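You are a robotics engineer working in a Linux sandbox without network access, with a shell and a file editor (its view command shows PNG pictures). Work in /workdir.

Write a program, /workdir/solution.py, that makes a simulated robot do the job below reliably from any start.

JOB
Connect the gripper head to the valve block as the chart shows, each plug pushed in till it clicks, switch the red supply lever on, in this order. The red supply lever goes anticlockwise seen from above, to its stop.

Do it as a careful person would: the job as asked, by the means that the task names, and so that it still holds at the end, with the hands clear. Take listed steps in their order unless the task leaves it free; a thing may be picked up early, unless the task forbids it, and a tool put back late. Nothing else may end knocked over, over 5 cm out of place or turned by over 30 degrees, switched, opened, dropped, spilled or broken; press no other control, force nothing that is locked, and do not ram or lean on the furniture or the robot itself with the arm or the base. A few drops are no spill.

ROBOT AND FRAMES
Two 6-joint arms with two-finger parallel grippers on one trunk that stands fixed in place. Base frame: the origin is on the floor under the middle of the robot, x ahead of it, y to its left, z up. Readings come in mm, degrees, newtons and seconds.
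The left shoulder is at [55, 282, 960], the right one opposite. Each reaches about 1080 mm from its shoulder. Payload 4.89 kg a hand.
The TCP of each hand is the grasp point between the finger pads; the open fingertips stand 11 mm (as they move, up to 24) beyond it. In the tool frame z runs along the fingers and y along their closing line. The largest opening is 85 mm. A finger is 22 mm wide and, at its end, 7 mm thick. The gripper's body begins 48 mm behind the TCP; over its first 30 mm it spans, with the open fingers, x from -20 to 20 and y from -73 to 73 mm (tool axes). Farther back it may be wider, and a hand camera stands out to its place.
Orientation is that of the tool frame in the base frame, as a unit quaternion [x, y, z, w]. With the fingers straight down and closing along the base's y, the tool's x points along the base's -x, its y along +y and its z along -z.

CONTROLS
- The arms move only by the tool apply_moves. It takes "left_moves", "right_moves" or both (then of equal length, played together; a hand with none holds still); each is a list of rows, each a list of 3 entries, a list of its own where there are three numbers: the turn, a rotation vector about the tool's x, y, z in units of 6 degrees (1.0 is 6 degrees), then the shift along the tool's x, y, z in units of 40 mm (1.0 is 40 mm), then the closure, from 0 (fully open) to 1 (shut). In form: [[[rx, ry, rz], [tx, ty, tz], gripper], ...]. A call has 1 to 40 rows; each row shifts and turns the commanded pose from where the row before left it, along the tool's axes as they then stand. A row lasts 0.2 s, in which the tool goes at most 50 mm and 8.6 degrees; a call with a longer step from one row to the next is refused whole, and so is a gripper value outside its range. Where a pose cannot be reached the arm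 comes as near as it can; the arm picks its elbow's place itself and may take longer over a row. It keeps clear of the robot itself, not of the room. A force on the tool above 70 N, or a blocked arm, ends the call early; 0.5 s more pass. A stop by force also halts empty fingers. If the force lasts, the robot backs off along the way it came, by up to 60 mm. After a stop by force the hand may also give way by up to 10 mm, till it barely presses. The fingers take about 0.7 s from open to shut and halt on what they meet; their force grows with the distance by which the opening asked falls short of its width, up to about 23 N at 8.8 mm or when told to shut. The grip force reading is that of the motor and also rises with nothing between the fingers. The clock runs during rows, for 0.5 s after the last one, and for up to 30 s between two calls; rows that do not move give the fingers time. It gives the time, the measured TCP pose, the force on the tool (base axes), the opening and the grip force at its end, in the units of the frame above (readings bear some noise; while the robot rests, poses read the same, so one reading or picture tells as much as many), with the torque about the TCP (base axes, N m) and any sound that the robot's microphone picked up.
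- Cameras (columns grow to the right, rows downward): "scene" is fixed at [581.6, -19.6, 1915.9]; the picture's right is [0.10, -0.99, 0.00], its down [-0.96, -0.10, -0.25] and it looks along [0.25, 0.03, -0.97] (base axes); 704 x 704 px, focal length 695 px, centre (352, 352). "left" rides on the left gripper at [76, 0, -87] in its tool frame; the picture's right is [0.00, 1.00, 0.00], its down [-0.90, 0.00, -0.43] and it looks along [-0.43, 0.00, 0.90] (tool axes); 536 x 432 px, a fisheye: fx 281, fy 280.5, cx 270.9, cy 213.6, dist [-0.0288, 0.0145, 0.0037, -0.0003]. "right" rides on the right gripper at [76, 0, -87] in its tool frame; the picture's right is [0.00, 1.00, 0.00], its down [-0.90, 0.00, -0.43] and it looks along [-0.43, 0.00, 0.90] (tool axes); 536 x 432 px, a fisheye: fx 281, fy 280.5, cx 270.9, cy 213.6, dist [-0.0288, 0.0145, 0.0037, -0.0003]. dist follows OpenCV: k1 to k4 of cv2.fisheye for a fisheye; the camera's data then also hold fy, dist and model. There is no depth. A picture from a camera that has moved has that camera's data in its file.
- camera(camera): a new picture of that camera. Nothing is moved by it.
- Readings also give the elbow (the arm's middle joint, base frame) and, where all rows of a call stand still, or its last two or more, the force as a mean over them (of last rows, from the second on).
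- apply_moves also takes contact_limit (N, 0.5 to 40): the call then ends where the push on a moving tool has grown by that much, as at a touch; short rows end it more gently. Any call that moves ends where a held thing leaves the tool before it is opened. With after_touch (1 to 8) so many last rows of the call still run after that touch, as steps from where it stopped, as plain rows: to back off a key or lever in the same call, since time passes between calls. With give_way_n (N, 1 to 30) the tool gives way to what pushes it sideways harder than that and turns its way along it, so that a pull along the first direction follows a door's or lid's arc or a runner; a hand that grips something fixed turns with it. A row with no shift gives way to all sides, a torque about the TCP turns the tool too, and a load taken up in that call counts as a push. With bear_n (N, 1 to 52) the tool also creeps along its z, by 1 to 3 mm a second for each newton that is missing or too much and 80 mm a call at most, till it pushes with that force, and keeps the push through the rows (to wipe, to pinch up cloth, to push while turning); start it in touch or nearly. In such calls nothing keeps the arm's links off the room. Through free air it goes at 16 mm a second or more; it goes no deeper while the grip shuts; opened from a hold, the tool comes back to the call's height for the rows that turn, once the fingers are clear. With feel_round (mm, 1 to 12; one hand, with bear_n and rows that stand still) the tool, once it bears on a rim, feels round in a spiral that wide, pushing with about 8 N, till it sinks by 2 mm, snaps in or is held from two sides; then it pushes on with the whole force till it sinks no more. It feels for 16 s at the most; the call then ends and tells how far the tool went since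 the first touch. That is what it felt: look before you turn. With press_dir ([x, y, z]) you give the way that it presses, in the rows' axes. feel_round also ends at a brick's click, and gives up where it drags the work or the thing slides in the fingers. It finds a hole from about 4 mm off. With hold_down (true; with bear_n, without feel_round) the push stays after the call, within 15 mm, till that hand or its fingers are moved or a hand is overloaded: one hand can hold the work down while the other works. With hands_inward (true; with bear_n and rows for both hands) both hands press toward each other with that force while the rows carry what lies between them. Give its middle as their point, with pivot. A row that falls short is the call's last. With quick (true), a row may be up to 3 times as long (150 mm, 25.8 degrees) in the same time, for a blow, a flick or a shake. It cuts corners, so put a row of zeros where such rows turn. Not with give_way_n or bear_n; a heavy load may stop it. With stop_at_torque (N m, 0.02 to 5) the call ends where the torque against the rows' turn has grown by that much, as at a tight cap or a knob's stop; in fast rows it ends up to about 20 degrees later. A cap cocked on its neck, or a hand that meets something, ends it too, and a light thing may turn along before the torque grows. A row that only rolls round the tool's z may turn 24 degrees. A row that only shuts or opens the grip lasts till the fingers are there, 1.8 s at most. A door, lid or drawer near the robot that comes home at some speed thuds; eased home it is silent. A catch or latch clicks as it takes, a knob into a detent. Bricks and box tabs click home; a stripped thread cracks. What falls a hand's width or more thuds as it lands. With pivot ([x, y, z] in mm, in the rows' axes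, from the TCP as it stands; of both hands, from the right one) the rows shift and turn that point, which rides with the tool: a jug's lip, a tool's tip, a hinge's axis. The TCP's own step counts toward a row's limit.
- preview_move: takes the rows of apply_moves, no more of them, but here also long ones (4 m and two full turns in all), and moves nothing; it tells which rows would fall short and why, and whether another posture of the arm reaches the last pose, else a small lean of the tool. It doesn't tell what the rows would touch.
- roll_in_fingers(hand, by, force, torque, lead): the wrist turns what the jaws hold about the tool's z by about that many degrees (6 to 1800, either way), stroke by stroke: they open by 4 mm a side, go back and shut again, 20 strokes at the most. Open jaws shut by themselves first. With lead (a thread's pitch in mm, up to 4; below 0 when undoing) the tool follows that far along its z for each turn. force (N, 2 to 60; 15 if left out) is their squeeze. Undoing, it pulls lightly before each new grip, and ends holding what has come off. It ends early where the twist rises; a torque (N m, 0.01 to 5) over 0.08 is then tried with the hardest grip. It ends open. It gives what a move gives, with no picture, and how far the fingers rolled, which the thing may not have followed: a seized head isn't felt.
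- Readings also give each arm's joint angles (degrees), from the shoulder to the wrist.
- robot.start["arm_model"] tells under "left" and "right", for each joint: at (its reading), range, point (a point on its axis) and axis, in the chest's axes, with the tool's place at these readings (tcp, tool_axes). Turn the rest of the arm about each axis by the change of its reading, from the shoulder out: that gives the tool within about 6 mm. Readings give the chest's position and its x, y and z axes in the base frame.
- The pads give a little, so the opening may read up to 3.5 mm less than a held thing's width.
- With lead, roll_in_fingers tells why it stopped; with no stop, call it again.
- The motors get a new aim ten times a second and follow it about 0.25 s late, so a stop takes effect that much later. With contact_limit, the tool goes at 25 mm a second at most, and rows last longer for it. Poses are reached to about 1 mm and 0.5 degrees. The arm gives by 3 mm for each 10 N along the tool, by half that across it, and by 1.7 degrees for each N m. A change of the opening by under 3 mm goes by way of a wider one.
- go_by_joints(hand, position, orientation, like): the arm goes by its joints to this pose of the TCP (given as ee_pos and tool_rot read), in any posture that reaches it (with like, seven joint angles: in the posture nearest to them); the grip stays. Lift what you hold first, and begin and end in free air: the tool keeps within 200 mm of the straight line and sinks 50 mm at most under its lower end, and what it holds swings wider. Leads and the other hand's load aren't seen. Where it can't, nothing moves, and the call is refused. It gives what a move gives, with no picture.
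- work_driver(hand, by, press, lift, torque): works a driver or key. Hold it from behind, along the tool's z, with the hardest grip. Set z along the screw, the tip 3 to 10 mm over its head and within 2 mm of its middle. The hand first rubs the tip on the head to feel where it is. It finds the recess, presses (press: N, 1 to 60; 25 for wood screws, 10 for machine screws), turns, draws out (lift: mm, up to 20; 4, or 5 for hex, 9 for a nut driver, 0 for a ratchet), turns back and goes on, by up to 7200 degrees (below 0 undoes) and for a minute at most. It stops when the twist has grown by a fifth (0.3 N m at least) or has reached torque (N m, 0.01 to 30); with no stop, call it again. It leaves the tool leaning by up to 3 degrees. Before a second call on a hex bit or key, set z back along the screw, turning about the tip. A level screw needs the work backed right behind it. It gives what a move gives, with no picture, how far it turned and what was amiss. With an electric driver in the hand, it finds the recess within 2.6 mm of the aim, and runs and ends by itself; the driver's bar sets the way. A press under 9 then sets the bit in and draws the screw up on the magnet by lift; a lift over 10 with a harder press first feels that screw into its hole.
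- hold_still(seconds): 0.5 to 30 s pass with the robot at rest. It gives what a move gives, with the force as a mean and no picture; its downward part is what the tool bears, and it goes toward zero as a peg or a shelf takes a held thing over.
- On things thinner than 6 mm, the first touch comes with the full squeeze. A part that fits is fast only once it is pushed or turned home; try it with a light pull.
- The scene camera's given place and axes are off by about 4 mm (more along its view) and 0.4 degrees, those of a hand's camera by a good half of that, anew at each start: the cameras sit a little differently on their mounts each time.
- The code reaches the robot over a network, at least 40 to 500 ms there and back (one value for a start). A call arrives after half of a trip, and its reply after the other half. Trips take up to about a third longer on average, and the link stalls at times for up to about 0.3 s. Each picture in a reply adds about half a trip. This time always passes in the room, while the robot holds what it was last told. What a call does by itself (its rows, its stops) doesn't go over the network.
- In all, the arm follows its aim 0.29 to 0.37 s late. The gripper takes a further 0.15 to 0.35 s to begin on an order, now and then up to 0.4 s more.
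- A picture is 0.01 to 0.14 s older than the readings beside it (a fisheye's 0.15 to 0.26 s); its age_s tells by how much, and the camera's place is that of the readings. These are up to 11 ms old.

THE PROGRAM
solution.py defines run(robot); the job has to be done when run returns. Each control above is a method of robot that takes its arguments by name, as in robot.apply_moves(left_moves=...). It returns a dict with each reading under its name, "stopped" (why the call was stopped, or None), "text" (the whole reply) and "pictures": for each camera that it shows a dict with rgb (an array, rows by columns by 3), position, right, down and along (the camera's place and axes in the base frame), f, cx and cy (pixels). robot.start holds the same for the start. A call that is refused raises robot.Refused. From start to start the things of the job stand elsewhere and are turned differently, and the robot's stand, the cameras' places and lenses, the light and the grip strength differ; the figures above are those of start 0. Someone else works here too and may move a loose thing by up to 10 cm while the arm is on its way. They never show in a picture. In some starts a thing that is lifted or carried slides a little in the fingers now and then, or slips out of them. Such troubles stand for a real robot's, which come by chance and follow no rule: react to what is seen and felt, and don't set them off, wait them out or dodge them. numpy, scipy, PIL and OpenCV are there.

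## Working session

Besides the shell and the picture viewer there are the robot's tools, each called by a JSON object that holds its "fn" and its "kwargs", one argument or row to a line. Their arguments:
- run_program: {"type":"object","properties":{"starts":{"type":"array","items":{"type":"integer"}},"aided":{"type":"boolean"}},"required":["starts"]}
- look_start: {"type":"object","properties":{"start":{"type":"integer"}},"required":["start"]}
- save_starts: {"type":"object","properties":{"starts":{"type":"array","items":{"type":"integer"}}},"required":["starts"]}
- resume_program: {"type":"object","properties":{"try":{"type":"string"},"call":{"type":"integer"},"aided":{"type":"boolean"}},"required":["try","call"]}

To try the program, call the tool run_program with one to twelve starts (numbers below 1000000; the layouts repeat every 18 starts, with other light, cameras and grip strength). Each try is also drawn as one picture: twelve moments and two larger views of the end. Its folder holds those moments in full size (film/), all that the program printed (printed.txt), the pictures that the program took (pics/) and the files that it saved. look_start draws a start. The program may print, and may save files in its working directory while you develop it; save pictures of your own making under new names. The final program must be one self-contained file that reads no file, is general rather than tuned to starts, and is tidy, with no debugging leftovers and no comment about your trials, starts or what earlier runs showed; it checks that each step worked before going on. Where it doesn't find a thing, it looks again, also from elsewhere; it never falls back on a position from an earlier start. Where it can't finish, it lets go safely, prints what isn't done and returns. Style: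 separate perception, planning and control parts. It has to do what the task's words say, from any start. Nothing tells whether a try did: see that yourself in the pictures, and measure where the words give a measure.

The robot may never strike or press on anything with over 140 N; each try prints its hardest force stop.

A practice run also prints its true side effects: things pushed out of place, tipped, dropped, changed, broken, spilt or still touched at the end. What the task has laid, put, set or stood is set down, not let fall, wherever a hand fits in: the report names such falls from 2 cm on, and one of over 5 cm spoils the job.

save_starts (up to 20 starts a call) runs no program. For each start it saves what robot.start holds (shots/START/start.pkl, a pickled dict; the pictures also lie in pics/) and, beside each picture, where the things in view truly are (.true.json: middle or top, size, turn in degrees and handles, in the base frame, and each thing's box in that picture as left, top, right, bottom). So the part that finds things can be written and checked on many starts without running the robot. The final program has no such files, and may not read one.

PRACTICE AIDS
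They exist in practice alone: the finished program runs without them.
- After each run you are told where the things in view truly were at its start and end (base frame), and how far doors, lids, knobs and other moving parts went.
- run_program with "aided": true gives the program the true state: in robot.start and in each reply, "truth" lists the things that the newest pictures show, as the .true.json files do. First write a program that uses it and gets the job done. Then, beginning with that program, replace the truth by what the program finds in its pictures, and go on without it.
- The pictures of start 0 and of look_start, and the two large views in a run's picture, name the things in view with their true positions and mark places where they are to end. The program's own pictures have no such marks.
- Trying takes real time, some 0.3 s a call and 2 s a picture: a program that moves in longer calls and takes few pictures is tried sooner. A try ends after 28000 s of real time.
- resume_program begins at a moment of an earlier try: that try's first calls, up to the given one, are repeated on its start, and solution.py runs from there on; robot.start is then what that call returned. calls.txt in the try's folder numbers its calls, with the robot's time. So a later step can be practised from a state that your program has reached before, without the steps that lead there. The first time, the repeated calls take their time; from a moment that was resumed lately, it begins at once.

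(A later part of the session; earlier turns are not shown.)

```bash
                onward = [g.cost for g in self.grasps(laid, seated, (0.0, -12.0, 12.0)) if self.can_insert(g.side, second, g.tilt)]
                best = min(best, (cost + min(onward, default=8.0), spot), key=lambda option: option[0])
        return best

    def next_lead(self, pairs, seated, side_at_work):
        """(grasp, port, landing spot) for the lead that is best begun next, or None."""
        landings, options = {}, []
        grasps = sorted((grasp for plug in self.table.plugs for grasp in self.grasps(plug, seated)), key=lambda g: g.cost)
        for grasp, pair in itertools.product(grasps, pairs):
            for first, second in (pair, pair[::-1]):
                cost = grasp.cost + 1.0 * (grasp.side != side_at_work) + (300.0 - abs(PORT_Y[first] - PORT_Y[second])) / 100.0
                if PORT_KIND[first] != grasp.plug.kind or any(cost >= option[0] for option in options):
                    continue
                if self.can_insert(grasp.side, first, grasp.tilt):
                    if (grasp.side, first) not in landings:
                        landings[grasp.side, first] = self.landing(grasp.side, first, second, seated)
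                    landing_cost, spot = landings[grasp.side, first]
                    if spot is not None:
                        options.append((cost + landing_cost, grasp, first, spot))
        return min(options, key=lambda option: option[0])[1:] if options else None

    def second_grasp(self, plug, port, seated, side_at_work):
        """The best grasp on a lead's free end; one that reaches the port goes before any other."""
        return min(self.grasps(plug, seated), default=None, key=lambda grasp: grasp.cost + 0.5 * (grasp.side != side_at_work)
                   + 10.0 * (not self.can_insert(grasp.side, port, grasp.tilt)))

    def cable_grasp(self, kind, course, seated):
        """The best grasp on a cable along its course of bench points, or None."""
        options = []
        for k in range(8, len(course) - 2, 3):
            yaw = bearing(course[k + 2] - course[k - 2])
            spot = np.r_[course[k], PLUG_RADIUS]
            if edge_distance(spot) > 20.0:
                options += [(grasp.cost + k / 15.0, grasp) for way in (0.0, 180.0)
                            for grasp in self.grasps(Plug(kind, spot, wrap(yaw + way)), seated, (0.0,))[:1]]
        return min(options, key=lambda option: option[0])[1] if options else None

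    def lever_stroke(self, angle, tilt):
        """Places of the TCP, from behind the handle round to a little past its stop."""
        c, s = np.cos(np.radians(tilt)), np.sin(np.radians(tilt))
        fingertips = np.array([FINGER_REACH * s, 0.0, -FINGER_REACH * c - FINGER_HALF_WIDTH * s])
        stroke = []
        for turn in np.arange(angle - 14.0, 15.0, 6.0):
            push = heading(turn + 90.0)
            standoff = 6.0 + FINGER_HALF_WIDTH * abs(push[0]) + FINGER_THICKNESS * abs(push[1])
            stroke.append(LEVER_PIVOT + 31.0 * heading(turn) - standoff * push - 6.0 * UP - fingertips)
        return self.bench.world(stroke)
E
cat > src/40_control.py <<'E'


# ======================================================================================
# Control
# ======================================================================================

class Trouble(Exception):
    """A step did not go as planned."""


class Arm:
    """One arm.  Its aim is kept as a position with the yaw and tilt of tool_axes()."""

    ROW_SECONDS = 0.2
    ROW_TURN = 8.0
    ROWS_PER_CALL = 40
    SWING_ROWS = 6

    def __init__(self, robot, side):
        self.robot, self.side = robot, side
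        self.kinematics = Kinematics(robot.start, side)
        self.mount = np.zeros(6)
        self.heard = ""
        self.yaw = 0.0
        self._read(robot.start)
        self._adopt_reading()
        self.closure = 0.0

    def _read(self, reply):
        self.position = np.array(reply[f"{self.side}_ee_pos"], float)
        self.axes = Rotation.from_quat(reply[f"{self.side}_tool_rot"]).as_matrix()
        self.force = np.array(reply[f"{self.side}_contact_force"], float)
        self.width = float(reply[f"{self.side}_grip_width"])
        self.stopped = reply["stopped"]
        self.heard += " ".join(line for line in reply["text"].splitlines() if line.startswith("heard"))
        CLOCK[0] = reply["time_s"]  #DBG

    def _adopt_reading(self):
        self.aim, self.aim_axes = self.position.copy(), self.axes.copy()
        self.yaw += wrap(bearing(np.cross(self.axes[:, 1], UP)) - self.yaw)
        self.tilt = np.degrees(np.arcsin(self.axes[:, 2] @ heading(self.yaw)))

    def _send(self, rows, **options):
        self._read(self.robot.apply_moves(**{f"{self.side}_moves": rows}, **options))

    def _poses(self, waypoints, speed, steady):
        """One pose a row.  Averaging them over one swing keeps a hanging lead steady."""
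        poses = [np.r_[self.aim, self.yaw, self.tilt]]
        for goal in map(np.hstack, waypoints):
            count = max(np.linalg.norm(goal[:3] - poses[-1][:3]) / (speed * self.ROW_SECONDS),
                        np.linalg.norm(goal[3:] - poses[-1][3:]) / (self.ROW_TURN - 1.0), 1.0)
            poses += list(np.linspace(poses[-1], goal, int(np.ceil(count)) + 1)[1:])
        if steady:
            padded = np.array(poses[:1] * (self.SWING_ROWS - 1) + poses + poses[-1:] * (self.SWING_ROWS - 1))
            poses = [padded[k:k + self.SWING_ROWS].mean(axis=0) for k in range(len(padded) - self.SWING_ROWS + 1)]
        return [np.r_[self.kinematics.nearest(pose[:3], *pose[3:], 2.0), pose[3:]] for pose in poses[1:]]

    def follow(self, waypoints, speed=220.0, settle=0, steady=False, **options):
        """Goes through (position, yaw, tilt) waypoints; False where the move ended early."""
        poses = self._poses(waypoints, speed, steady)
        poses += poses[-1:] * settle
        for first in range(0, len(poses), self.ROWS_PER_CALL):
            rows, passed = [], []
            position, axes = self.aim, self.aim_axes
            for pose in poses[first:first + self.ROWS_PER_CALL]:
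                turn = Rotation.from_matrix(axes.T @ tool_axes(*pose[3:])).as_rotvec(degrees=True)
                turn *= min(1.0, self.ROW_TURN / (np.linalg.norm(turn) + 1e-9))
                step = pose[:3] - position
                step *= min(1.0, 49.0 / (np.linalg.norm(step) + 1e-9))
                rows.append([(turn / 6.0).round(6).tolist(), (axes.T @ step / 40.0).round(6).tolist(), self.closure])
                position, axes = position + step, axes @ Rotation.from_rotvec(turn, degrees=True).as_matrix()
                passed.append(np.r_[position, pose[3:]])
            self._send(rows, **options)
            if self.stopped or np.linalg.norm(self.position - position) > 15.0:
                if not options: log("   ended early:", self.stopped, self.position, position)  #DBG
                self.yaw = min(passed, key=lambda pose: np.linalg.norm(pose[:3] - self.position)
                               + abs(wrap(pose[3] - bearing(np.cross(self.axes[:, 1], UP)))))[3]
                self._adopt_reading()
                return False
            self.aim, self.aim_axes, (self.yaw, self.tilt) = position, axes, passed[-1][3:]
        return True

    def go(self, waypoints, **options):
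        if not self.follow(waypoints, **options):
            raise Trouble(f"the {self.side} arm's move ended early: {self.stopped or 'out of reach'}")

    def shift(self, step, **options):
        return self.follow([(self.aim + step, self.yaw, self.tilt)], **options)

    def trim(self, goal, tolerance):
        """Takes out what the measured position still misses of the goal, beyond a tolerance."""
        for _ in range(3):
            miss = goal - self.position
            if np.all(np.abs(miss) < tolerance):
                break
            self.shift(miss * (np.abs(miss) > 0.5 * np.asarray(tolerance)), settle=1)

    def aim_fingers(self, width):
        """Sets the opening that the fingers take during the next move."""
        self.closure = float(np.clip(1.0 - width / FULL_OPENING, 0.0, 1.0))

    def open_to(self, width):
        self.aim_fingers(width)
        self._send([[[0.0, 0.0, 0.0], [0.0, 0.0, 0.0], self.closure]])

    @property
    def holding(self):
        return self.closure == 1.0 and self.width > 6.0

    def look(self):
        view = View(self.robot.camera(camera=self.side)["pictures"][self.side]).remounted(self.mount)  #DBG
        VIEWS.append((CLOCK[0], self.side, self.width, view))  #DBG
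        return view  #DBG
        return View(self.robot.camera(camera=self.side)["pictures"][self.side]).remounted(self.mount)


class Hands:
    """Both arms, of which one works at a time, and what they can do with plugs."""

    REST = np.array([330.0, 430.0, 1150.0])

    def __init__(self, robot):
        self.arms = {side: Arm(robot, side) for side in SIDES}
        self.arm = None
        self.bench = None
        self.held = None
        self.held_middle = np.zeros(3)

    def travel(self, position, yaw, tilt, **options):
        """Goes to a pose by way of a height that clears the blocks."""
        arm, safe = self.arm, self.bench.table_z + SAFE_HEIGHT
        way = [(position, yaw, tilt)]
        if position[2] < safe:
            way.insert(0, (np.r_[position[:2], safe], yaw, tilt))
        if arm.aim[2] < safe:
            way.insert(0, (np.r_[arm.aim[:2], safe], arm.yaw, arm.tilt))
        arm.go(way, settle=1, **options)

    def rest(self):
        if self.arm:
            spot = self.REST * [1.0, SIDES[self.arm.side], 1.0]
            if self.bench:
                self.travel(spot, 0.0, 0.0)
            else:
                self.arm.go([(spot, 0.0, 0.0)])
            self.arm = None

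    def use(self, side):
        if self.arm is not self.arms[side]:
            self.rest()
            self.arm = self.arms[side]

    def view_from(self, side, spot, yaw=0.0, tilt=0.0, direct=False):
        """A picture with the open hand at a place in the bench frame, or as near as it gets."""
        self.use(side)
        yaw += self.bench.yaw
        position = self.arm.kinematics.nearest(self.bench.world(spot), yaw, tilt, 8.0)
        self.arm.aim_fingers(FULL_OPENING)
        if direct:
            self.arm.go([(position, yaw, tilt)], settle=1)
        else:
            self.travel(position, yaw, tilt)
        return self.arm.look()

    def let_go(self):
        """Opens the fingers a little and draws them up and away."""
        self.held = None
        self.arm.open_to(max(self.arm.width, 14.0) + 10.0 if self.arm.width < 30.0 else self.arm.width)
        if self.arm.aim[2] < self.bench.table_z + SAFE_HEIGHT:
            self.arm.shift(75.0 * UP, speed=120.0)

    def lower_onto(self, grasp):
        arm = self.arm
        arm.go([(grasp.position + 25.0 * UP, grasp.yaw, grasp.tilt), (grasp.position + 16.0 * UP, grasp.yaw, grasp.tilt)], speed=120.0)
        arm.follow([(grasp.position, grasp.yaw, grasp.tilt)], speed=20.0, contact_limit=8.0)
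        log("   lowered", self.bench.local(arm.position) - self.bench.local(grasp.position), arm.force, arm.stopped)  #DBG
        if arm.position[2] > grasp.position[2] + 4.5:
            raise Trouble("the fingers met something above the table")
        if not arm.stopped:
            arm.trim(grasp.position, [2.5, 2.5, 0.8])

    def take(self, grasp):
        """From above a plug, picks it up and lifts it clear of the table."""
        arm = self.arm
        self.lower_onto(grasp)
        arm.open_to(0.0)
        log("   shut", arm.width, arm.force)  #DBG
        if not 11.5 < arm.width < 15.5:
            raise Trouble(f"the fingers shut to {arm.width:.0f} mm, which is not a plug's width")
        offset = self.bench.world(grasp.plug.centre) - arm.position
        offset -= (offset @ arm.axes[:, 1]) * arm.axes[:, 1]
        self.held, self.held_middle = grasp, arm.axes.T @ offset
        arm.go([(arm.aim + 45.0 * UP, arm.yaw, arm.tilt)], speed=80.0, settle=1)
        self.check_grip()

    def check_grip(self):
        """Makes sure of the held plug, and notes how far it has slid along its axis."""
        arm, bench = self.arm, self.bench
        centre = bench.local(arm.position + arm.axes @ self.held_middle)
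        slide = shift_in_hand(arm.look(), bench, self.held.plug.kind, centre, arm.yaw - bench.yaw) if arm.holding else None
        log("   in hand", arm.width, slide)  #DBG
        if slide is None or abs(slide) > 7.0:
            raise Trouble("the plug has slipped in the fingers")
        self.held_middle += arm.axes.T @ (slide * heading(arm.yaw))

    def hang_and_lay(self, spot, hang_pose, towards):
        """Lifts the held lead free, and lays its far plug down at a spot with its tail towards a point."""
        arm, bench = self.arm, self.bench
        origin = bench.local(arm.aim)
        side = bench.world([min(origin[0], 120.0), np.clip(origin[1], -330.0, 330.0), HANG_HEIGHT])
        high = arm.kinematics.nearest(side, bench.yaw, 35.0, 10.0)
        tilt = next(t for t in (15.0, 25.0, 35.0) if t == 35.0 or arm.kinematics.reaches(high, bench.yaw, t))
        arm.go([(np.r_[arm.aim[:2], bench.table_z + SAFE_HEIGHT], arm.yaw, arm.tilt), (high, bench.yaw, tilt)], speed=140.0, steady=True)
        position, yaw, tilt = hang_pose
        arm.go([hang_pose, (position - (HANG_HEIGHT - LEAD_LENGTH - 30.0) * UP, yaw, tilt)], speed=140.0, steady=True)
        start, end = bench.local(position), np.array([-75.0 + HANG_SETBACK / 2.0, towards, 0.0])
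        way = heading(bearing(end - start))
        length = np.linalg.norm((end - start)[:2])
        arm.go([(bench.world([*(start + way * along)[:2], height]), yaw, lean) for along, height, lean in
                ((15.0, LEAD_LENGTH - 5.0, tilt), (70.0, LEAD_LENGTH - 45.0, tilt), (0.65 * length, 280.0, tilt), (length, 140.0, self.held.tilt))],
               speed=110.0, steady=True)

    def place_for(self, middle):
        """Where the TCP is when the held plug's middle is at a bench point and points at the ports."""
        return self.bench.world(middle) - tool_axes(self.bench.yaw, self.held.tilt) @ self.held_middle

    def depth(self):
        """How far the held plug's tip is past the ports' mouths."""
        return self.bench.local(self.arm.position + self.arm.axes @ self.held_middle)[0] + PLUG_TIP

    def insert(self, name):
        """Carries the held plug to a port, pushes it in till it clicks, and lets go."""
        arm, bench = self.arm, self.bench
        forward, pose = heading(bench.yaw), (bench.yaw, self.held.tilt)

        def at(depth, left=0.0, up=0.0):
            return self.place_for([depth - PLUG_TIP, PORT_Y[name] + left, PORT_Z + up])

        arm.go([(at(-30.0, up=45.0), *pose), (at(-14.0), *pose)], speed=130.0, settle=1)
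        self.check_grip()
        for left, up in ((0, 0), (0, 2.5), (0, -2.5), (0, 5), (2.2, 0), (-2.2, 0), (0, -5), (0, 7.5)):
            arm.go([(at(-6.0, left, up), *pose)], speed=40.0, settle=1)
            arm.trim(at(-6.0, left, up), 0.7 if abs(bench.yaw) > 20 else [2.0, 0.7, 0.7])
            idle = arm.force @ forward
            arm.shift((4.0 - self.depth()) * forward, speed=10.0, settle=2, contact_limit=9.0)
            log("   probe", left, up, "depth %.1f" % self.depth(), arm.force @ turned(bench.yaw), bool(arm.stopped))  #DBG
            if not arm.holding:
                raise Trouble("the plug slipped out of the fingers")
            if self.depth() > 1.2 and idle - arm.force @ forward < 7.0:
                self.push_home(name)
                return
        arm.shift(-20.0 * forward, speed=40.0)
        raise Trouble(f"the plug doesn't find its way into port {name}")

    def push_home(self, name):
        arm, forward = self.arm, heading(self.bench.yaw)
        arm.heard = ""
        arm.shift((SEATED_DEPTH + 5.0 - self.depth()) * forward, speed=8.0, settle=2, contact_limit=24.0)
        log("   pushed depth %.1f" % self.depth(), arm.force @ turned(self.bench.yaw), arm.heard, arm.stopped)  #DBG
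        if "snap" not in arm.heard:
            self.shove(name)
        clicked = "snap" in arm.heard
        arm.follow([(arm.position - 1.0 * forward, arm.yaw, arm.tilt)], speed=30.0)
        self.let_go()
        if not clicked:
            raise Trouble(f"the plug in port {name} didn't click")

    def shove(self, name):
        """Pushes a plug that sits in its port on its shoulder, with the fingers round its tail."""
        arm, bench = self.arm, self.bench
        forward, tilt = heading(bench.yaw), arm.tilt
        c, s = np.cos(np.radians(tilt)), np.sin(np.radians(tilt))
        corner = np.array([FINGER_REACH * s + FINGER_HALF_WIDTH * c, 0.0, FINGER_HALF_WIDTH * s - FINGER_REACH * c])
        shoulder = np.array([BODY_REAR - SEATED_DEPTH, PORT_Y[name], PORT_Z - 4.0])
        arm.follow([(arm.position - 1.0 * forward, arm.yaw, tilt)], speed=30.0)
        arm.open_to(24.0)
        arm.go([(bench.world(shoulder - corner - [14.0, 0.0, 0.0]), bench.yaw, tilt)], speed=40.0, settle=1)
        arm.open_to(8.0)
        arm.shift(24.0 * forward, speed=10.0, contact_limit=30.0)
        log("   shoved", bench.local(arm.position) + corner - shoulder, arm.force @ turned(bench.yaw), arm.heard, arm.stopped)  #DBG

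    def set_down(self, spot, yaw):
        """Lays the held plug on the table at a bench point."""
        arm = self.arm
        position = self.bench.world(spot) - tool_axes(yaw, self.held.tilt) @ self.held_middle
        arm.go([(position + 70.0 * UP, yaw, self.held.tilt), (position + 18.0 * UP, yaw, self.held.tilt)], speed=120.0)
        arm.shift(-17.5 * UP, speed=20.0, contact_limit=5.0)
        self.let_go()

    def drag_cable(self, grasp, goal):
        """From above a cable, pinches it and draws it to a bench point."""
        arm = self.arm
        self.lower_onto(grasp)
        arm.shift(-4.0 * UP, speed=6.0, contact_limit=2.5)
        arm.open_to(0.0)
        log("   pinched", arm.width, arm.force)  #DBG
        end = self.bench.world([goal[0], goal[1], 0.0]) + (grasp.position[2] - self.bench.table_z) * UP
        arm.go([(arm.aim + 60.0 * UP, arm.yaw, arm.tilt), (end + 70.0 * UP, arm.yaw, arm.tilt), (end + 12.0 * UP, arm.yaw, arm.tilt)], speed=90.0)
        self.let_go()

    def push_lever(self, stroke, tilt):
        arm, yaw = self.arm, self.bench.yaw
        arm.aim_fingers(0.0)
        self.travel(stroke[0] + 22.0 * UP, yaw, tilt)
        arm.go([(stroke[0], yaw, tilt)], speed=25.0, contact_limit=6.0)
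        arm.follow([(spot, yaw, tilt) for spot in stroke[1:]], speed=20.0, settle=2, contact_limit=20.0)
        log("   lever", self.bench.local(arm.position), arm.force @ turned(yaw), arm.heard, arm.stopped)  #DBG
        back = arm.position - 5.0 * heading(yaw + 90.0)
        arm.go([(back, yaw, tilt), (back + 60.0 * UP, yaw, tilt)], speed=60.0)
E
cat > src/50_job.py <<'E'


# ======================================================================================
# The job
# ======================================================================================

class Job:
    MAX_TROUBLES = 25
    PORT_VIEWS = [((-100, 110, 140), 0, 32), ((-70, 130, 110), -28, 15), ((-75, 40, 110), 25, 30), ((-45, 80, 85), 0, 10)]
    CHART_VIEWS = [((20, 0, 350), 0, 62), ((-30, 0, 370), 0, 60), ((20, 60, 330), -12, 68)]
    FLANK, FRONT, REAR = (0, 290, 290), (-60, 90, 270), (130, 200, 260)

    def __init__(self, robot):
        self.robot = robot
        self.hands = Hands(robot)
        self.table = Table()
        self.bench = self.planner = self.pairs = None
        self.seated = set()
        self.loose_end = (np.zeros(3), 0)
        self.lever_on = False

    # ---- looking ----

    def mirrored(self, side, spot):
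        return np.array(spot, float) * [1.0, SIDES[side], 1.0]

    def take_in(self, view, middle=None, half=330.0, step=1.5):
        middle = self.bench.local(view.position) + 60.0 * heading(self.hands.arm.yaw - self.bench.yaw) if middle is None else middle
        top = TopView(view, self.bench, middle, half, step, self.hands.arm.width, self.seated)
        return top, self.table.update(top)

    def survey(self, side, spots):
        for spot in spots:
            self.take_in(self.hands.view_from(side, self.mirrored(side, spot)))

    def sides(self):
        """Both sides, the one at work first."""
        return sorted(SIDES, key=lambda side: self.hands.arms[side] is not self.hands.arm)

    def find_fixture(self):
        hands = self.hands
        views = [View(picture) for picture in self.robot.start["pictures"].values()]
        for side in ("right", "left"):
            hands.use(side)
        bench = find_bench(views)
        for side, yaw in itertools.product(SIDES, (0.0, 40.0, -40.0)):
            if not bench:
                hands.use(side)
                hands.arm.go([(self.mirrored(side, (520, 120, 1200)), yaw, 15.0)], settle=1)
                views = views[-1:] + [hands.arm.look(), View(self.robot.camera(camera="scene")["pictures"]["scene"])]
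                bench = find_bench(views[::-1])
        if not bench:
            raise Trouble("the valve block and the gripper head aren't in sight")
        hands.bench = bench

    def measure_fixture(self):
        """Fixes the fixture's place and the cameras' mounts from close views of the ports."""
        hands, overviews, close_ups = self.hands, [], []
        for arm in hands.arms.values():
            arm.mount = np.zeros(6)
        for side in self.sides():
            overviews += [(side, hands.view_from(side, self.mirrored(side, spot))) for spot in (self.FLANK, self.FRONT)]
            hands.bench = find_bench([view for _, view in overviews], hands.bench) or hands.bench
            log("bench", hands.bench)  #DBG
            close_ups += [(side, hands.view_from(side, self.mirrored(side, spot), SIDES[side] * yaw, tilt, direct=True))
                          for spot, yaw, tilt in self.PORT_VIEWS]
        fit = calibrate(hands.bench, close_ups)
        if not fit:
            raise Trouble("the ports can't be made out")
        self.bench = hands.bench = fit[0]
        for side, arm in hands.arms.items():
            arm.mount = fit[1][side]
        for side, view in overviews:
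            view = view.remounted(fit[1][side])
            self.table.update(TopView(view, self.bench, self.bench.local(view.position) + [60.0, 0.0, 0.0], 330.0, 1.5))
        self.planner = Planner(self.bench, self.table, {side: arm.kinematics for side, arm in hands.arms.items()})

    def study_chart(self):
        for side, (spot, yaw, tilt) in itertools.product(self.sides(), self.CHART_VIEWS):
            self.pairs = read_chart(self.hands.view_from(side, spot, yaw, tilt), self.bench)
            if self.pairs:
                print("The chart says:", ", ".join("-".join(pair) for pair in self.pairs))
                return
        raise Trouble("the chart can't be read")

    def find_loose_end(self, port):
        """The free plug of the lead that is seated in a port, and the last view of it."""
        expected, since = self.loose_end
        kind, tail = PORT_KIND[port], np.array([PLUG_TAIL - SEATED_DEPTH, PORT_Y[port], PORT_Z])
        over = lambda point: (np.clip(point[0], -130.0, 0.0) + 40.0, point[1], 270.0)
        looks = [(self.sides()[0], over((2 * expected + tail) / 3))]
        looks += [(side, self.mirrored(side, spot)) for side in sorted(SIDES, key=lambda s: -SIDES[s] * expected[1])
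                  for spot in ((-130, 100, 300), (-90, 300, 300), self.REAR)]
        candidates = []
        for count, (side, spot) in enumerate(looks):
            top, found = self.take_in(self.hands.view_from(side, spot))
            anchor = (top.eye + (tail - top.eye) * (top.z - top.eye[2]) / (tail[2] - top.eye[2]), 0.0)
            found = [plug for plug in found if plug.kind == kind]
            for plug in (plug for plug in found if np.linalg.norm(plug.centre - tail) < LEAD_LENGTH + 10.0):
                links = trace(top, plug, [anchor] + [(p.along(PLUG_TAIL), p.yaw) for p in found if p is not plug])[1] > 0.75
                score = ((plug.since > since) + np.exp(-np.sum((plug.centre - expected) ** 2) / 110.0 ** 2)
                         + 1.2 * links[0] - 1.2 * links[1:].any())
                log("   candidate", plug.centre, "%.0f" % plug.yaw, plug.since > since, links, "%.2f" % score)  #DBG
                candidates.append((score, plug))
            score, plug = max(candidates, key=lambda candidate: candidate[0], default=(0.0, None))
            if score > (1.4 if count < 2 else 1.0 if count < len(looks) - 1 else 0.5):
                return plug
        return None

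    # ---- working ----

    def pick(self, grasp):
        """Looks at the plug from just above it, and takes it."""
        hands, planner = self.hands, self.planner
        hands.use(grasp.side)
        hands.arm.aim_fingers(grasp.opening)
        hands.travel(planner.hover(grasp), grasp.yaw, grasp.tilt)
        _, found = self.take_in(hands.arm.look(), grasp.plug.centre, 110.0, 0.8)
        plug = next((p for p in found if p.matches(grasp.plug) and abs(wrap(p.yaw - grasp.plug.yaw)) < 25.0), None)
        exact = plug and planner.grasp(grasp.side, plug, grasp.tilt, grasp.twist, self.seated)
        log("   hover", plug and (plug.centre - grasp.plug.centre, round(plug.yaw - grasp.plug.yaw), round(plug.misfit, 2)), exact and round(exact.cost, 1))  #DBG
        planner.setbacks.append(grasp)
        if not exact or abs(exact.yaw - grasp.yaw) > 90.0:
            raise Trouble("the plug doesn't lie as it seemed to")
        hands.take(exact)
        planner.setbacks.pop()
        self.table.plugs.remove(plug)

    def draw_out(self, plug, goal):
        """Pulls a lead by its cable towards a place where its plug can be taken."""
        hands = self.hands
        side = "left" if plug.centre[1] > 0 else "right"
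        spot = plug.along(-70.0)
        top, _ = self.take_in(hands.view_from(side, (np.clip(spot[0], -150.0, 90.0) + 20.0, spot[1], 230.0)))
        grasp = self.planner.cable_grasp(plug.kind, trace(top, plug, length=200.0)[0], self.seated)
        if not grasp:
            raise Trouble("neither the plug nor its cable can be reached")
        log("drag", grasp)  #DBG
        self.planner.setbacks.append(grasp)
        hands.use(grasp.side)
        hands.arm.aim_fingers(20.0)
        hands.travel(self.planner.hover(grasp), grasp.yaw, grasp.tilt)
        top, _ = self.take_in(hands.arm.look(), grasp.plug.centre, 110.0, 0.8)
        step = np.asarray(goal) - grasp.plug.centre[:2]
        hands.drag_cable(grasp, grasp.plug.centre[:2] + step * min(1.0, 170.0 / np.linalg.norm(step)))

    def begin_lead(self, pairs, looked):
        """Takes a loose lead and seats one of its plugs."""
        kinds = {PORT_KIND[pair[0]] for pair in pairs}
        plan = None
        sides = sorted(self.sides(), key=lambda side: not any(p.kind in kinds and SIDES[side] * p.centre[1] > 0 for p in self.table.plugs))
        for side, spots in [(sides[0], [] if looked else [self.FRONT, self.FLANK]), (sides[1], [self.FRONT, self.FLANK]),
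                            (sides[1], [self.REAR, (-130, 250, 300)]), (sides[0], [self.REAR, (-130, 250, 300)])]:
            self.survey(side, spots)
            plan = self.planner.next_lead(pairs, self.seated, self.sides()[0])
            if plan:
                break
        if not plan:
            stranded = [plug for plug in self.table.plugs if plug.kind in kinds]
            if not stranded:
                raise Trouble("no loose lead is in sight")
            plug = max(stranded, key=lambda p: box_distance(p.centre, BLOCK_BOXES))
            self.draw_out(plug, (-90.0, np.copysign(300.0, plug.centre[1])))
            return
        grasp, port, spot = plan
        log("LEAD", port, grasp.side, grasp.plug.centre, "yaw %.0f tilt %.0f twist %.0f cost %.1f" % (grasp.plug.yaw, grasp.tilt, grasp.twist, grasp.cost), "Q", spot, "plugs", len(self.table.plugs))  #DBG
        self.pick(grasp)
        self.loose_end = (spot, self.table.clock)
        self.hands.hang_and_lay(spot, self.planner.hang_pose(grasp.side, spot, HANG_HEIGHT), PORT_Y[port])
        self.plug_into(port)

    def finish_lead(self, first, second):
        """Seats the free plug of the lead that hangs from the first port."""
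        hands = self.hands
        plug = self.find_loose_end(first)
        grasp = plug and self.planner.second_grasp(plug, second, self.seated, hands.arm.side)
        if not grasp:
            seated = Plug(PORT_KIND[first], np.array([-SEATED_DEPTH, PORT_Y[first], PLUG_RADIUS]), 0.0)
            self.draw_out(plug or seated, (-110.0, PORT_Y[second]))
            return
        log("END ", second, grasp.side, grasp.plug.centre, "yaw %.0f tilt %.0f twist %.0f cost %.1f" % (grasp.plug.yaw, grasp.tilt, grasp.twist, grasp.cost))  #DBG
        self.loose_end = (plug.centre, self.loose_end[1])
        self.pick(grasp)
        self.loose_end = (np.array([-70.0, PORT_Y[second], PLUG_RADIUS]), self.table.clock)
        if self.planner.can_insert(grasp.side, second, grasp.tilt):
            self.plug_into(second)
        else:
            self.put_aside()

    def plug_into(self, port):
        self.hands.insert(port)
        self.seated.add(port)
        print(f"Port {port}: clicked in.")

    def put_aside(self):
        """Lays the held plug down on a free spot before the blocks, pointing at them."""
        arm, tilt = self.hands.arm, self.hands.held.tilt
        tether = [PORT_Y[a] for pair in self.pairs for a, b in (pair, pair[::-1]) if a in self.seated and b not in self.seated]
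        near = np.array([-100.0, tether[0] / 2.0 if tether else self.bench.local(arm.aim)[1]])
        spots, _ = self.planner.open_spots(near, 0.0, 130.0)
        spot = next((s for s in spots if arm.kinematics.reaches(self.bench.world(s + 20.0 * UP), self.bench.yaw, tilt)), None)
        if spot is None:
            spot = np.r_[self.bench.local(arm.aim)[:2], PLUG_RADIUS]
        self.hands.set_down(spot, self.bench.yaw)
        self.loose_end = (spot, self.table.clock)

    def recover(self):
        """Empties the hand and takes it away from the work."""
        hands = self.hands
        try:
            if hands.held and hands.arm.holding:
                self.put_aside()
        except Trouble as trouble:
            print("Trouble:", trouble)
        if hands.arm and hands.bench:
            hands.let_go()

    def check_ports(self):
        """Looks whether every plug that clicked still sits fully in its port."""
        for side in self.sides():
            view = self.hands.view_from(side, self.mirrored(side, (-20, 110, 150)), 0.0, 10.0)
            top = TopView(view, self.bench, self.mirrored(side, (-20, 110, 0)), 130.0, 0.8, z=PORT_Z)
            for name in VALVE_PORTS if side == "left" else HEAD_PORTS:
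                plug = top.fit_plug(PORT_KIND[name], np.array([-SEATED_DEPTH - 8.0, PORT_Y[name], PORT_Z]), [0.0])
                log("   port", name, plug.centre - [-SEATED_DEPTH, PORT_Y[name], PORT_Z], round(plug.yaw), round(plug.misfit, 2))  #DBG

    def switch_on(self):
        hands = self.hands
        side, tilt = next((side, tilt) for tilt in (0.0, 10.0, 20.0, 30.0) for side in self.sides()
                          if all(hands.arms[side].kinematics.reaches(spot + 30.0 * UP, self.bench.yaw, tilt)
                                 for spot in self.planner.lever_stroke(-90.0, tilt)))
        over = LEVER_PIVOT + [30.0, 0.0, 110.0]
        angle = lever_angle(hands.view_from(side, over, 0.0, tilt), self.bench)
        log("lever at", angle)  #DBG
        if angle is None:
            raise Trouble("the lever isn't in sight")
        hands.push_lever(self.planner.lever_stroke(angle, tilt), tilt)
        angle = lever_angle(hands.view_from(side, over, 0.0, tilt), self.bench)
        log("lever at", angle)  #DBG
        if angle is None or angle < -6.0:
            raise Trouble("the lever hasn't reached its stop")
        self.lever_on = True

    def step(self):
        if not self.hands.bench:
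            self.find_fixture()
        elif not self.planner:
            self.measure_fixture()
        elif not self.pairs:
            self.study_chart()
        else:
            half = [(a, b) for pair in self.pairs for a, b in (pair, pair[::-1]) if a in self.seated and b not in self.seated]
            untouched = [pair for pair in self.pairs if self.seated.isdisjoint(pair)]
            if half:
                self.finish_lead(*half[0])
            elif untouched:
                self.begin_lead(untouched, self.table.clock <= 4)
            else:
                self.check_ports()
                self.switch_on()

    def run(self):
        troubles = 0
        while not self.lever_on and troubles < self.MAX_TROUBLES:
            try:
                self.step()
            except Trouble as trouble:
                print("Trouble:", trouble)
                troubles += 1
                self.recover()
        self.hands.rest()
        if self.lever_on:
            print("Done: all leads are connected and the supply is on.")
        else:
            print("Not done: ports", " ".join(sorted(set(PORT_Y) - self.seated)) or "(none)", "are empty and the supply is off.")


def run(robot):
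    Job(robot).run()
E
cat > src/05_dbg.txt <<'E'
E
rm src/05_dbg.txt
cat > tmp/dbg.py <<'E'


np.set_printoptions(precision=1, suppress=True, linewidth=200)
CLOCK, VIEWS, LOG = [0.0], [], []
_print = print
def log(*a):
    LOG.append("%5.0f " % CLOCK[0] + " ".join(str(x) for x in a))
def print(*a):
    log(*a)
def run(robot):
    import pickle, traceback
    job = Job(robot)
    job.MAX_TROUBLES = 8
    try:
        job.run()
    except Exception:
        log(traceback.format_exc()); _print(traceback.format_exc()[-600:])
    open('log.txt', 'w').write("\n".join(LOG) + "\n")
    pickle.dump({'bench': job.bench and vars(job.bench), 'views': [(t, s, w, vars(v)) for t, s, w, v in VIEWS]}, open('views.pkl', 'wb'))
    _print(CLOCK[0], sum('Trouble' in l for l in LOG), LOG[-1])
E
./build.sh tmp/dbg.py; cat > tmp/t13.py <<'E'
from data import *
import lib
lib.log=print
for i in [1,2,10,13,16]:
    D=load(RUNS[i]); b,m=calibrate(D['coarse'],D['views'])
    st=pickle.load(open(f'../shots/{i}/start.pkl','rb'))
    T=Table()
    for k in ['side_left','front_left','side_right','front_right']:
        v=D[k].remounted(m[k.split('_')[1]]); T.update(TopView(v,b,b.local(v.position)+[60,0,0],330,1.5))
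    P=Planner(b,T,{s:Kinematics(st,s) for s in SIDES}); t0=time.process_time()
    for p in T.plugs:
        g=P.grasps(p,set()); print('  ',p.kind[:3],p.centre[:2].round(),round(p.yaw),g and (g[0].side,g[0].tilt,g[0].twist,round(g[0].cost,1)))
    r=P.next_lead(list(zip('123456','BDACFE')),set(),'right'); print(r[0].plug.centre,r[1:],time.process_time()-t0, read_chart(D['scene'],b), lever_angle(D['front_left'].remounted(m['left']),b))
D=load(RUNS[7]); b=find_bench([D[k] for k in ['side_left','front_left','side_right','front_right']],D['coarse']); print(b); calibrate(b,D['views'])
E
cd tmp; python t13.py
```

```text
calibration 50 [9, 5, 9, 5, 7, 4, 8, 3] [0.26 0.55] [ 862.77 -130.13  730.09    0.12    1.01    0.16   -2.56   -0.37   -0.13   -0.17    2.03   -0.05    9.     -0.16   -0.04   -0.03]
   sen [  68. -382.] 38 ('right', 10.0, 0.0, np.float32(2.6))
   sen [  -9. -378.] 34 ('right', 10.0, 0.0, np.float32(1.5))
   air [-104.  216.] -12 ('left', 10.0, 0.0, np.float32(5.1))
   air [-31. 239.] -10 ('left', 10.0, 0.0, np.float32(1.8))
   sen [ 186. -371.] -31 ('right', 20.0, 0.0, np.float32(0.6))
   air [ 177. -278.] 6 ('right', 20.0, 0.0, np.float32(0.6))
   air [ 115. -262.] 1 ('right', 0.0, -12.0, np.float64(6.3))
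   air [ 25. 384.] -11 ('left', 10.0, 0.0, np.float32(3.4))
   air [205. 351.] 38 ('left', 40.0, -12.0, np.float32(5.7))
   air [168. 284.] 37 ('left', 30.0, -24.0, np.float64(9.5))
   air [ 99. 405.] -10 ('left', 10.0, 0.0, np.float32(0.3))
[ 177.18 -277.6     7.  ] ('2', array([-115.,  -75.,    7.])) 1.1576163780000002 None -91.0
calibration 46 [5, 5, 9, 4, 7, 4, 9, 3] [0.18 0.29] [737.63 -82.45 729.88  44.9    1.25  -0.27   1.29  -0.27   0.    -0.05   0.44  -0.64   1.24   0.04   0.1    0.3 ]
   sen [  21. -343.] 5 ('right', 10.0, 0.0, np.float32(5.7))
   sen [ -52. -318.] 10 ('right', 10.0, 0.0, np.float32(3.6))
   sen [  79. -403.] 16 ('right', 40.0, -12.0, np.float32(8.9))
   sen [   3. -392.] 16 ('right', 20.0, 0.0, np.float32(4.2))
   air [ 211. -249.] 19 []
   air [ 134. -242.] 19 []
   air [ 40. 407.] -12 ('left', 10.0, 0.0, np.float32(0.8))
   air [194. 349.] 1 ('left', 10.0, 0.0, np.float32(0.0))
   air [206. 234.] 15 ('left', 20.0, -24.0, np.float64(7.4))
   air [125. 317.] 0 ('left', 10.0, 0.0, np.float32(1.6))
   air [-36. 392.] -12 ('left', 10.0, 0.0, np.float32(2.6))
[194.33 348.84   7.  ] ('2', array([-115.,  -15.,    7.])) 1.3635874509999972 None -92.5
calibration 53 [9, 5, 9, 4, 7, 5, 9, 5] [0.18 0.34] [863.15  69.2  728.41  -0.05  -0.53   0.18  -1.51  -0.11   0.03   0.02  -0.56  -1.2    3.44   0.16   0.12  -0.13]
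   sen [  90. -323.] -24 ('right', 10.0, 0.0, np.float32(1.6))
   air [ -27. -253.] -6 ('right', 10.0, 0.0, np.float64(2.7))
   air [ -90. -211.] -6 ('left', 10.0, 0.0, np.float32(1.9))
   sen [ 151. -239.] -26 []
   sen [ 142. -380.] -23 ('right', 10.0, 0.0, np.float32(0.1))
   sen [ 199. -298.] -27 ('right', 30.0, 12.0, np.float64(3.7))
   air [ -6. 284.] -23 ('left', 10.0, 0.0, np.float32(1.4))
   air [ 44. 335.] -23 ('left', 10.0, 0.0, np.float32(1.9))
   air [-32. 328.] -25 ('left', 10.0, 0.0, np.float32(5.1))
   air [-82. 277.] -24 ('left', 10.0, 0.0, np.float32(3.2))
   air [142. 394.] -18 ('left', 10.0, 0.0, np.float32(1.9))
   air [218. 406.] -16 ('left', 30.0, 0.0, np.float32(2.1))
[ 142.47 -380.25    7.  ] ('F', array([-115.,   30.,    7.])) 1.0825877500000018 None -95.0
calibration 55 [9, 5, 9, 5, 9, 5, 9, 4] [0.2  0.43] [812.56  20.26 729.98   0.14  -0.09   0.38  -1.91  -0.37  -0.2   -0.04  -1.08   0.25  -4.1   -0.24   0.18   0.13]
   sen [  49. -338.] 1 ('right', 10.0, 0.0, np.float32(1.3))
   sen [ -23. -309.] 5 ('right', 10.0, 0.0, np.float32(3.8))
   sen [  96. -415.] 9 ('right', 10.0, 0.0, np.float32(6.7))
   sen [  21. -395.] 11 ('right', 10.0, 0.0, np.float32(3.0))
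   air [ 181. -278.] -26 ('right', 20.0, 12.0, np.float64(2.3))
   air [ 132. -220.] -25 ('right', 0.0, 0.0, np.float64(3.9))
   air [ 81. 419.] -10 ('left', 10.0, 0.0, np.float32(2.7))
   air [111. 265.] -20 ('left', 30.0, -12.0, np.float64(4.6))
   air [193. 375.] 21 ('left', 10.0, 0.0, np.float32(0.0))
   air [188. 265.] -23 ('left', 10.0, 0.0, np.float32(0.0))
   air [129. 323.] -28 ('left', 10.0, 0.0, np.float32(0.7))
   air [  5. 399.] -10 ('left', 10.0, 0.0, np.float32(2.6))
[187.98 265.01   7.  ] ('D', array([-115.,   60.,    7.])) 1.121353918000004 None -92.5
calibration 48 [7, 5, 8, 4, 8, 4, 9, 3] [0.22 0.45] [736.9  -82.85 729.45  45.08  -0.57  -1.59   4.84  -0.47  -0.44  -0.05   0.34   0.87  -2.51  -0.19   0.23  -0.26]
   sen [  -2. -386.] 36 ('right', 20.0, -12.0, np.float32(3.8))
   air [  43. -314.] 42 ('right', 20.0, -12.0, np.float32(8.6))
   sen [ 111. -232.] 21 []
   sen [ 187. -237.] 21 []
   sen [ -77. -393.] 29 ('right', 10.0, 0.0, np.float32(5.2))
   air [ 120. -297.] 36 ('right', 40.0, -12.0, np.float32(6.0))
   air [-74. 317.] -25 ('left', 10.0, 0.0, np.float32(4.4))
   air [  2. 324.] -23 ('left', 10.0, 0.0, np.float32(1.3))
   air [ 30. 408.] -18 ('left', 10.0, 0.0, np.float32(1.1))
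   air [-45. 399.] -17 ('left', 10.0, 0.0, np.float32(1.5))
   air [180. 205.] 32 []
[0.52 0.9  0.81 0.83 0.88 0.89] 0.22983497
[0.72 0.94 0.94 0.97 0.86 0.82] 0.35456908
[ 30.48 408.38   7.  ] ('2', array([-115.,  -15.,    7.])) 1.2189660019999877 [('1', 'B'), ('2', 'D'), ('3', 'A'), ('4', 'C'), ('5', 'F'), ('6', 'E')] -90.5
Bench(origin=array([863.56,  17.91, 719.92]), yaw=np.float64(1.9110561685256737))
calibration 51 [9, 5, 10, 3, 7, 4, 9, 4] [0.17 0.4 ] [862.49  19.92 728.77  -0.01   2.39   1.32  -1.32   0.01  -0.11   0.01  -3.36  -0.19  -3.89   0.12  -0.16  -0.09]
```

{"fn": "run_program", "kwargs": {
  "starts": [0,2,10,13]
}}

```text
start 0: the program ran to its end; ended at 359 s after 142 calls; force stops 0; side effects: none; picture: runs/007_start0/film.png
truly, at the start (base frame, mm): blue air line middle [668.0, 420.0, 728.0]; air coupling middle [812.0, 366.0, 737.0], turned -117.0 degrees; air coupling middle [735.0, 370.0, 737.0], turned -117.0 degrees; blue air line middle [843.0, 243.0, 733.0]; air coupling middle [996.0, 253.0, 737.0], turned -91.0 degrees; air coupling middle [926.0, 223.0, 737.0], turned -91.0 degrees; blue air line middle [680.0, 275.0, 734.0]; air coupling middle [817.0, 206.0, 737.0], turned -122.0 degrees; air coupling middle [741.0, 216.0, 737.0], turned -121.0 degrees; blue air line middle [869.0, -387.0, 733.0]; air coupling middle [934.0, -333.0, 737.0], turned -62.0 degrees; air coupling middle [1011.0, -328.0, 737.0], turned -62.0 degrees; grey sensor lead middle [912.0, -274.0, 733.0]; sensor plug middle [988.0, -221.0, 737.0], turned -115.0 degrees; sensor plug middle [1038.0, -279.0, 737.0], turned -115.0 degrees; grey sensor lead middle [686.0, -464.0, 733.0]
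truly, at the end (base frame, mm): blue air line middle [668.0, 420.0, 728.0]; air coupling middle [812.0, 366.0, 737.0], turned -117.0 degrees; air coupling middle [735.0, 370.0, 737.0], turned -117.0 degrees; blue air line middle [713.0, -12.0, 761.0]; air coupling middle [802.0, 131.0, 775.0], turned -90.0 degrees; air coupling middle [802.0, -157.0, 775.0], turned 89.0 degrees; blue air line middle [668.0, -64.0, 743.0]; air coupling middle [700.0, 94.0, 737.0], turned -29.0 degrees; air coupling middle [802.0, -89.0, 775.0], turned -90.0 degrees; blue air line middle [869.0, -387.0, 733.0]; air coupling middle [934.0, -333.0, 737.0], turned -62.0 degrees; air coupling middle [1011.0, -328.0, 737.0], turned -62.0 degrees; grey sensor lead middle [912.0, -274.0, 733.0]; sensor plug middle [988.0, -221.0, 737.0], turned -115.0 degrees; sensor plug middle [1038.0, -279.0, 737.0], turned -115.0 degrees; grey sensor lead middle [686.0, -464.0, 733.0]
358.6 8   359 Not done: ports 1 3 4 5 6 A C E F are empty and the supply is off.

start 2: the program ran to its end; ended at 160 s after 79 calls; force stops 0; side effects: hk lead a is still touched; picture: runs/007_start2/film.png
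truly, at the start (base frame, mm): blue air line middle [356.0, 141.0, 733.0]; air coupling middle [478.0, 234.0, 737.0], turned -57.0 degrees; air coupling middle [436.0, 170.0, 737.0], turned -57.0 degrees; blue air line middle [530.0, 184.0, 733.0]; air coupling middle [629.0, 302.0, 737.0], turned -45.0 degrees; air coupling middle [602.0, 231.0, 737.0], turned -45.0 degrees; blue air line middle [620.0, 136.0, 734.0]; air coupling middle [718.0, 229.0, 737.0], turned -30.0 degrees; air coupling middle [710.0, 153.0, 737.0], turned -30.0 degrees; blue air line middle [983.0, -242.0, 733.0]; air coupling middle [1003.0, -160.0, 737.0], turned -26.0 degrees; air coupling middle [1062.0, -110.0, 737.0], turned -26.0 degrees; grey sensor lead middle [889.0, -421.0, 733.0]; sensor plug middle [928.0, -345.0, 737.0], turned -40.0 degrees; sensor plug middle [996.0, -311.0, 737.0], turned -39.0 degrees; grey sensor lead middle [993.0, -441.0, 733.0]
truly, at the end (base frame, mm): blue air line middle [356.0, 141.0, 733.0]; air coupling middle [478.0, 234.0, 737.0], turned -57.0 degrees; air coupling middle [436.0, 170.0, 737.0], turned -57.0 degrees; blue air line middle [653.0, -140.0, 761.0]; air coupling middle [616.0, 23.0, 775.0], turned -45.0 degrees; air coupling middle [819.0, -180.0, 775.0], turned 134.0 degrees; blue air line middle [620.0, 136.0, 734.0]; air coupling middle [718.0, 229.0, 737.0], turned -30.0 degrees; air coupling middle [710.0, 153.0, 737.0], turned -30.0 degrees; blue air line middle [983.0, -242.0, 733.0]; air coupling middle [1003.0, -160.0, 737.0], turned -26.0 degrees; air coupling middle [1062.0, -110.0, 737.0], turned -26.0 degrees; grey sensor lead middle [886.0, -415.0, 744.0]; sensor plug middle [928.0, -344.0, 783.0], turned -40.0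 degrees; sensor plug middle [997.0, -312.0, 737.0], turned -39.0 degrees; grey sensor lead middle [993.0, -441.0, 733.0]
89, in run
    job.run()
    ~~~~~~~^^
  File "solution.py", line 1361, in run
    self.step()
    ~~~~~~~~~^^
  File "solution.py", line 1352, in step
    self.begin_lead(untouched, self.table.clock <= 4)
    ~~~~~~~~~~~~~~~^^^^^^^^^^^^^^^^^^^^^^^^^^^^^^^^^^
  File "solution.py", line 1262, in begin_lead
    self.pick(grasp)
    ~~~~~~~~~^^^^^^^
  File "solution.py", line 1222, in pick
    self.table.plugs.remove(plug)
    ~~~~~~~~~~~~~~~~~~~~~~~^^^^^^
  File "<string>", line 15, in __eq__
ValueError: The truth value of an array with more than one element is ambiguous. Use a.any() or a.all()

159.9 0   160 Traceback (most recent call last):
  File "solution.py", line 1389, in run
    job.run()
    ~~~~~~~^^
  File "solution.py", line 1361, in run
    self.step()
    ~~~~~~~~~^^
  File "solution.py", line 1352, in step
    self.begin_lead(untouched, self.table.clock <= 4)
    ~~~~~~~~~~~~~~~^^^^^^^^^^^^^^^^^^^^^^^^^^^^^^^^^^
  File "solution.py", line 1262, in begin_lead
    self.pick(grasp)
    ~~~~~~~~~^^^^^^^
  File "solution.py", line 1222, in pick
    self.table.plugs.remove(plug)
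    ~~~~~~~~~~~~~~~~~~~~~~~^^^^^^
  File "<string>", line 15, in __eq__
ValueError: The truth value of an array with more than one element is ambiguous. Use a.any() or a.all()

start 10: the program ran to its end; ended at 74 s after 35 calls; force stops 0; side effects: hk lead b is still touched; picture: runs/007_start10/film.png
truly, at the start (base frame, mm): blue air line middle [931.0, 504.0, 732.0]; air coupling middle [1082.0, 475.0, 737.0], turned -106.0 degrees; air coupling middle [1006.0, 465.0, 737.0], turned -106.0 degrees; blue air line middle [761.0, 445.0, 733.0]; air coupling middle [910.0, 407.0, 737.0], turned -109.0 degrees; air coupling middle [834.0, 400.0, 737.0], turned -109.0 degrees; blue air line middle [711.0, 393.0, 733.0]; air coupling middle [860.0, 355.0, 737.0], turned -109.0 degrees; air coupling middle [784.0, 348.0, 737.0], turned -109.0 degrees; blue air line middle [689.0, -147.0, 733.0]; air coupling middle [774.0, -143.0, 737.0], turned -100.0 degrees; air coupling middle [838.0, -185.0, 737.0], turned -100.0 degrees; grey sensor lead middle [933.0, -164.0, 736.0]; sensor plug middle [1014.0, -170.0, 737.0], turned -117.0 degrees; sensor plug middle [1063.0, -229.0, 737.0], turned -117.0 degrees; grey sensor lead middle [870.0, -238.0, 733.0]
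truly, at the end (base frame, mm): blue air line middle [931.0, 504.0, 732.0]; air coupling middle [1082.0, 475.0, 737.0], turned -106.0 degrees; air coupling middle [1006.0, 465.0, 737.0], turned -106.0 degrees; blue air line middle [761.0, 445.0, 733.0]; air coupling middle [910.0, 407.0, 737.0], turned -109.0 degrees; air coupling middle [834.0, 400.0, 737.0], turned -109.0 degrees; blue air line middle [711.0, 393.0, 733.0]; air coupling middle [860.0, 355.0, 737.0], turned -109.0 degrees; air coupling middle [784.0, 348.0, 737.0], turned -109.0 degrees; blue air line middle [689.0, -147.0, 733.0]; air coupling middle [774.0, -143.0, 737.0], turned -100.0 degrees; air coupling middle [838.0, -185.0, 737.0], turned -100.0 degrees; grey sensor lead middle [933.0, -164.0, 736.0]; sensor plug middle [1014.0, -170.0, 737.0], turned -117.0 degrees; sensor plug middle [1063.0, -229.0, 737.0], turned -117.0 degrees; grey sensor lead middle [872.0, -240.0, 746.0]
89, in run
    job.run()
    ~~~~~~~^^
  File "solution.py", line 1361, in run
    self.step()
    ~~~~~~~~~^^
  File "solution.py", line 1352, in step
    self.begin_lead(untouched, self.table.clock <= 4)
    ~~~~~~~~~~~~~~~^^^^^^^^^^^^^^^^^^^^^^^^^^^^^^^^^^
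  File "solution.py", line 1262, in begin_lead
    self.pick(grasp)
    ~~~~~~~~~^^^^^^^
  File "solution.py", line 1222, in pick
    self.table.plugs.remove(plug)
    ~~~~~~~~~~~~~~~~~~~~~~~^^^^^^
  File "<string>", line 15, in __eq__
ValueError: The truth value of an array with more than one element is ambiguous. Use a.any() or a.all()

73.5 0    74 Traceback (most recent call last):
  File "solution.py", line 1389, in run
    job.run()
    ~~~~~~~^^
  File "solution.py", line 1361, in run
    self.step()
    ~~~~~~~~~^^
  File "solution.py", line 1352, in step
    self.begin_lead(untouched, self.table.clock <= 4)
    ~~~~~~~~~~~~~~~^^^^^^^^^^^^^^^^^^^^^^^^^^^^^^^^^^
  File "solution.py", line 1262, in begin_lead
    self.pick(grasp)
    ~~~~~~~~~^^^^^^^
  File "solution.py", line 1222, in pick
    self.table.plugs.remove(plug)
    ~~~~~~~~~~~~~~~~~~~~~~~^^^^^^
  File "<string>", line 15, in __eq__
ValueError: The truth value of an array with more than one element is ambiguous. Use a.any() or a.all()

start 13: the program ran to its end; ended at 396 s after 174 calls; force stops 0; side effects: hk line a on the floor; hk line b on the floor; hk lead b is still touched; picture: runs/007_start13/film.png
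truly, at the start (base frame, mm): blue air line middle [740.0, 452.0, 733.0]; air coupling middle [893.0, 440.0, 737.0], turned -99.0 degrees; air coupling middle [819.0, 420.0, 737.0], turned -99.0 degrees; blue air line middle [862.0, 381.0, 737.0]; air coupling middle [1005.0, 396.0, 737.0], turned 110.0 degrees; air coupling middle [942.0, 342.0, 737.0], turned 62.0 degrees; blue air line middle [854.0, 334.0, 733.0]; air coupling middle [1000.0, 285.0, 737.0], turned -115.0 degrees; air coupling middle [923.0, 285.0, 737.0], turned -110.0 degrees; blue air line middle [856.0, -218.0, 735.0]; air coupling middle [946.0, -200.0, 737.0], turned -116.0 degrees; air coupling middle [995.0, -259.0, 737.0], turned -116.0 degrees; grey sensor lead middle [709.0, -313.0, 733.0]; sensor plug middle [791.0, -291.0, 737.0], turned -88.0 degrees; sensor plug middle [862.0, -319.0, 737.0], turned -88.0 degrees; grey sensor lead middle [756.0, -408.0, 733.0]
truly, at the end (base frame, mm): blue air line middle [715.0, 0.0, 763.0]; air coupling middle [802.0, 113.0, 775.0], turned -90.0 degrees; air coupling middle [802.0, -73.0, 775.0], turned -90.0 degrees; blue air line middle [726.0, 26.0, 761.0]; air coupling middle [802.0, 181.0, 775.0], turned 90.0 degrees; air coupling middle [802.0, -107.0, 775.0], turned -90.0 degrees; blue air line middle [656.0, -95.0, 4.0]; air coupling middle [504.0, -141.0, 9.0], turned -69.0 degrees; air coupling middle [593.0, -139.0, 7.0], turned -78.0 degrees; blue air line middle [856.0, -218.0, 735.0]; air coupling middle [946.0, -200.0, 737.0], turned -116.0 degrees; air coupling middle [995.0, -259.0, 737.0], turned -116.0 degrees; grey sensor lead middle [711.0, -314.0, 745.0]; sensor plug middle [791.0, -290.0, 737.0], turned -88.0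 degrees; sensor plug middle [862.0, -318.0, 780.0], turned -87.0 degrees; grey sensor lead middle [756.0, -408.0, 733.0]
89, in run
    job.run()
    ~~~~~~~^^
  File "solution.py", line 1361, in run
    self.step()
    ~~~~~~~~~^^
  File "solution.py", line 1352, in step
    self.begin_lead(untouched, self.table.clock <= 4)
    ~~~~~~~~~~~~~~~^^^^^^^^^^^^^^^^^^^^^^^^^^^^^^^^^^
  File "solution.py", line 1262, in begin_lead
    self.pick(grasp)
    ~~~~~~~~~^^^^^^^
  File "solution.py", line 1222, in pick
    self.table.plugs.remove(plug)
    ~~~~~~~~~~~~~~~~~~~~~~~^^^^^^
  File "<string>", line 15, in __eq__
ValueError: The truth value of an array with more than one element is ambiguous. Use a.any() or a.all()

395.4 2   395 Traceback (most recent call last):
  File "solution.py", line 1389, in run
    job.run()
    ~~~~~~~^^
  File "solution.py", line 1361, in run
    self.step()
    ~~~~~~~~~^^
  File "solution.py", line 1352, in step
    self.begin_lead(untouched, self.table.clock <= 4)
    ~~~~~~~~~~~~~~~^^^^^^^^^^^^^^^^^^^^^^^^^^^^^^^^^^
  File "solution.py", line 1262, in begin_lead
    self.pick(grasp)
    ~~~~~~~~~^^^^^^^
  File "solution.py", line 1222, in pick
    self.table.plugs.remove(plug)
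    ~~~~~~~~~~~~~~~~~~~~~~~^^^^^^
  File "<string>", line 15, in __eq__
ValueError: The truth value of an array with more than one element is ambiguous. Use a.any() or a.all()
```

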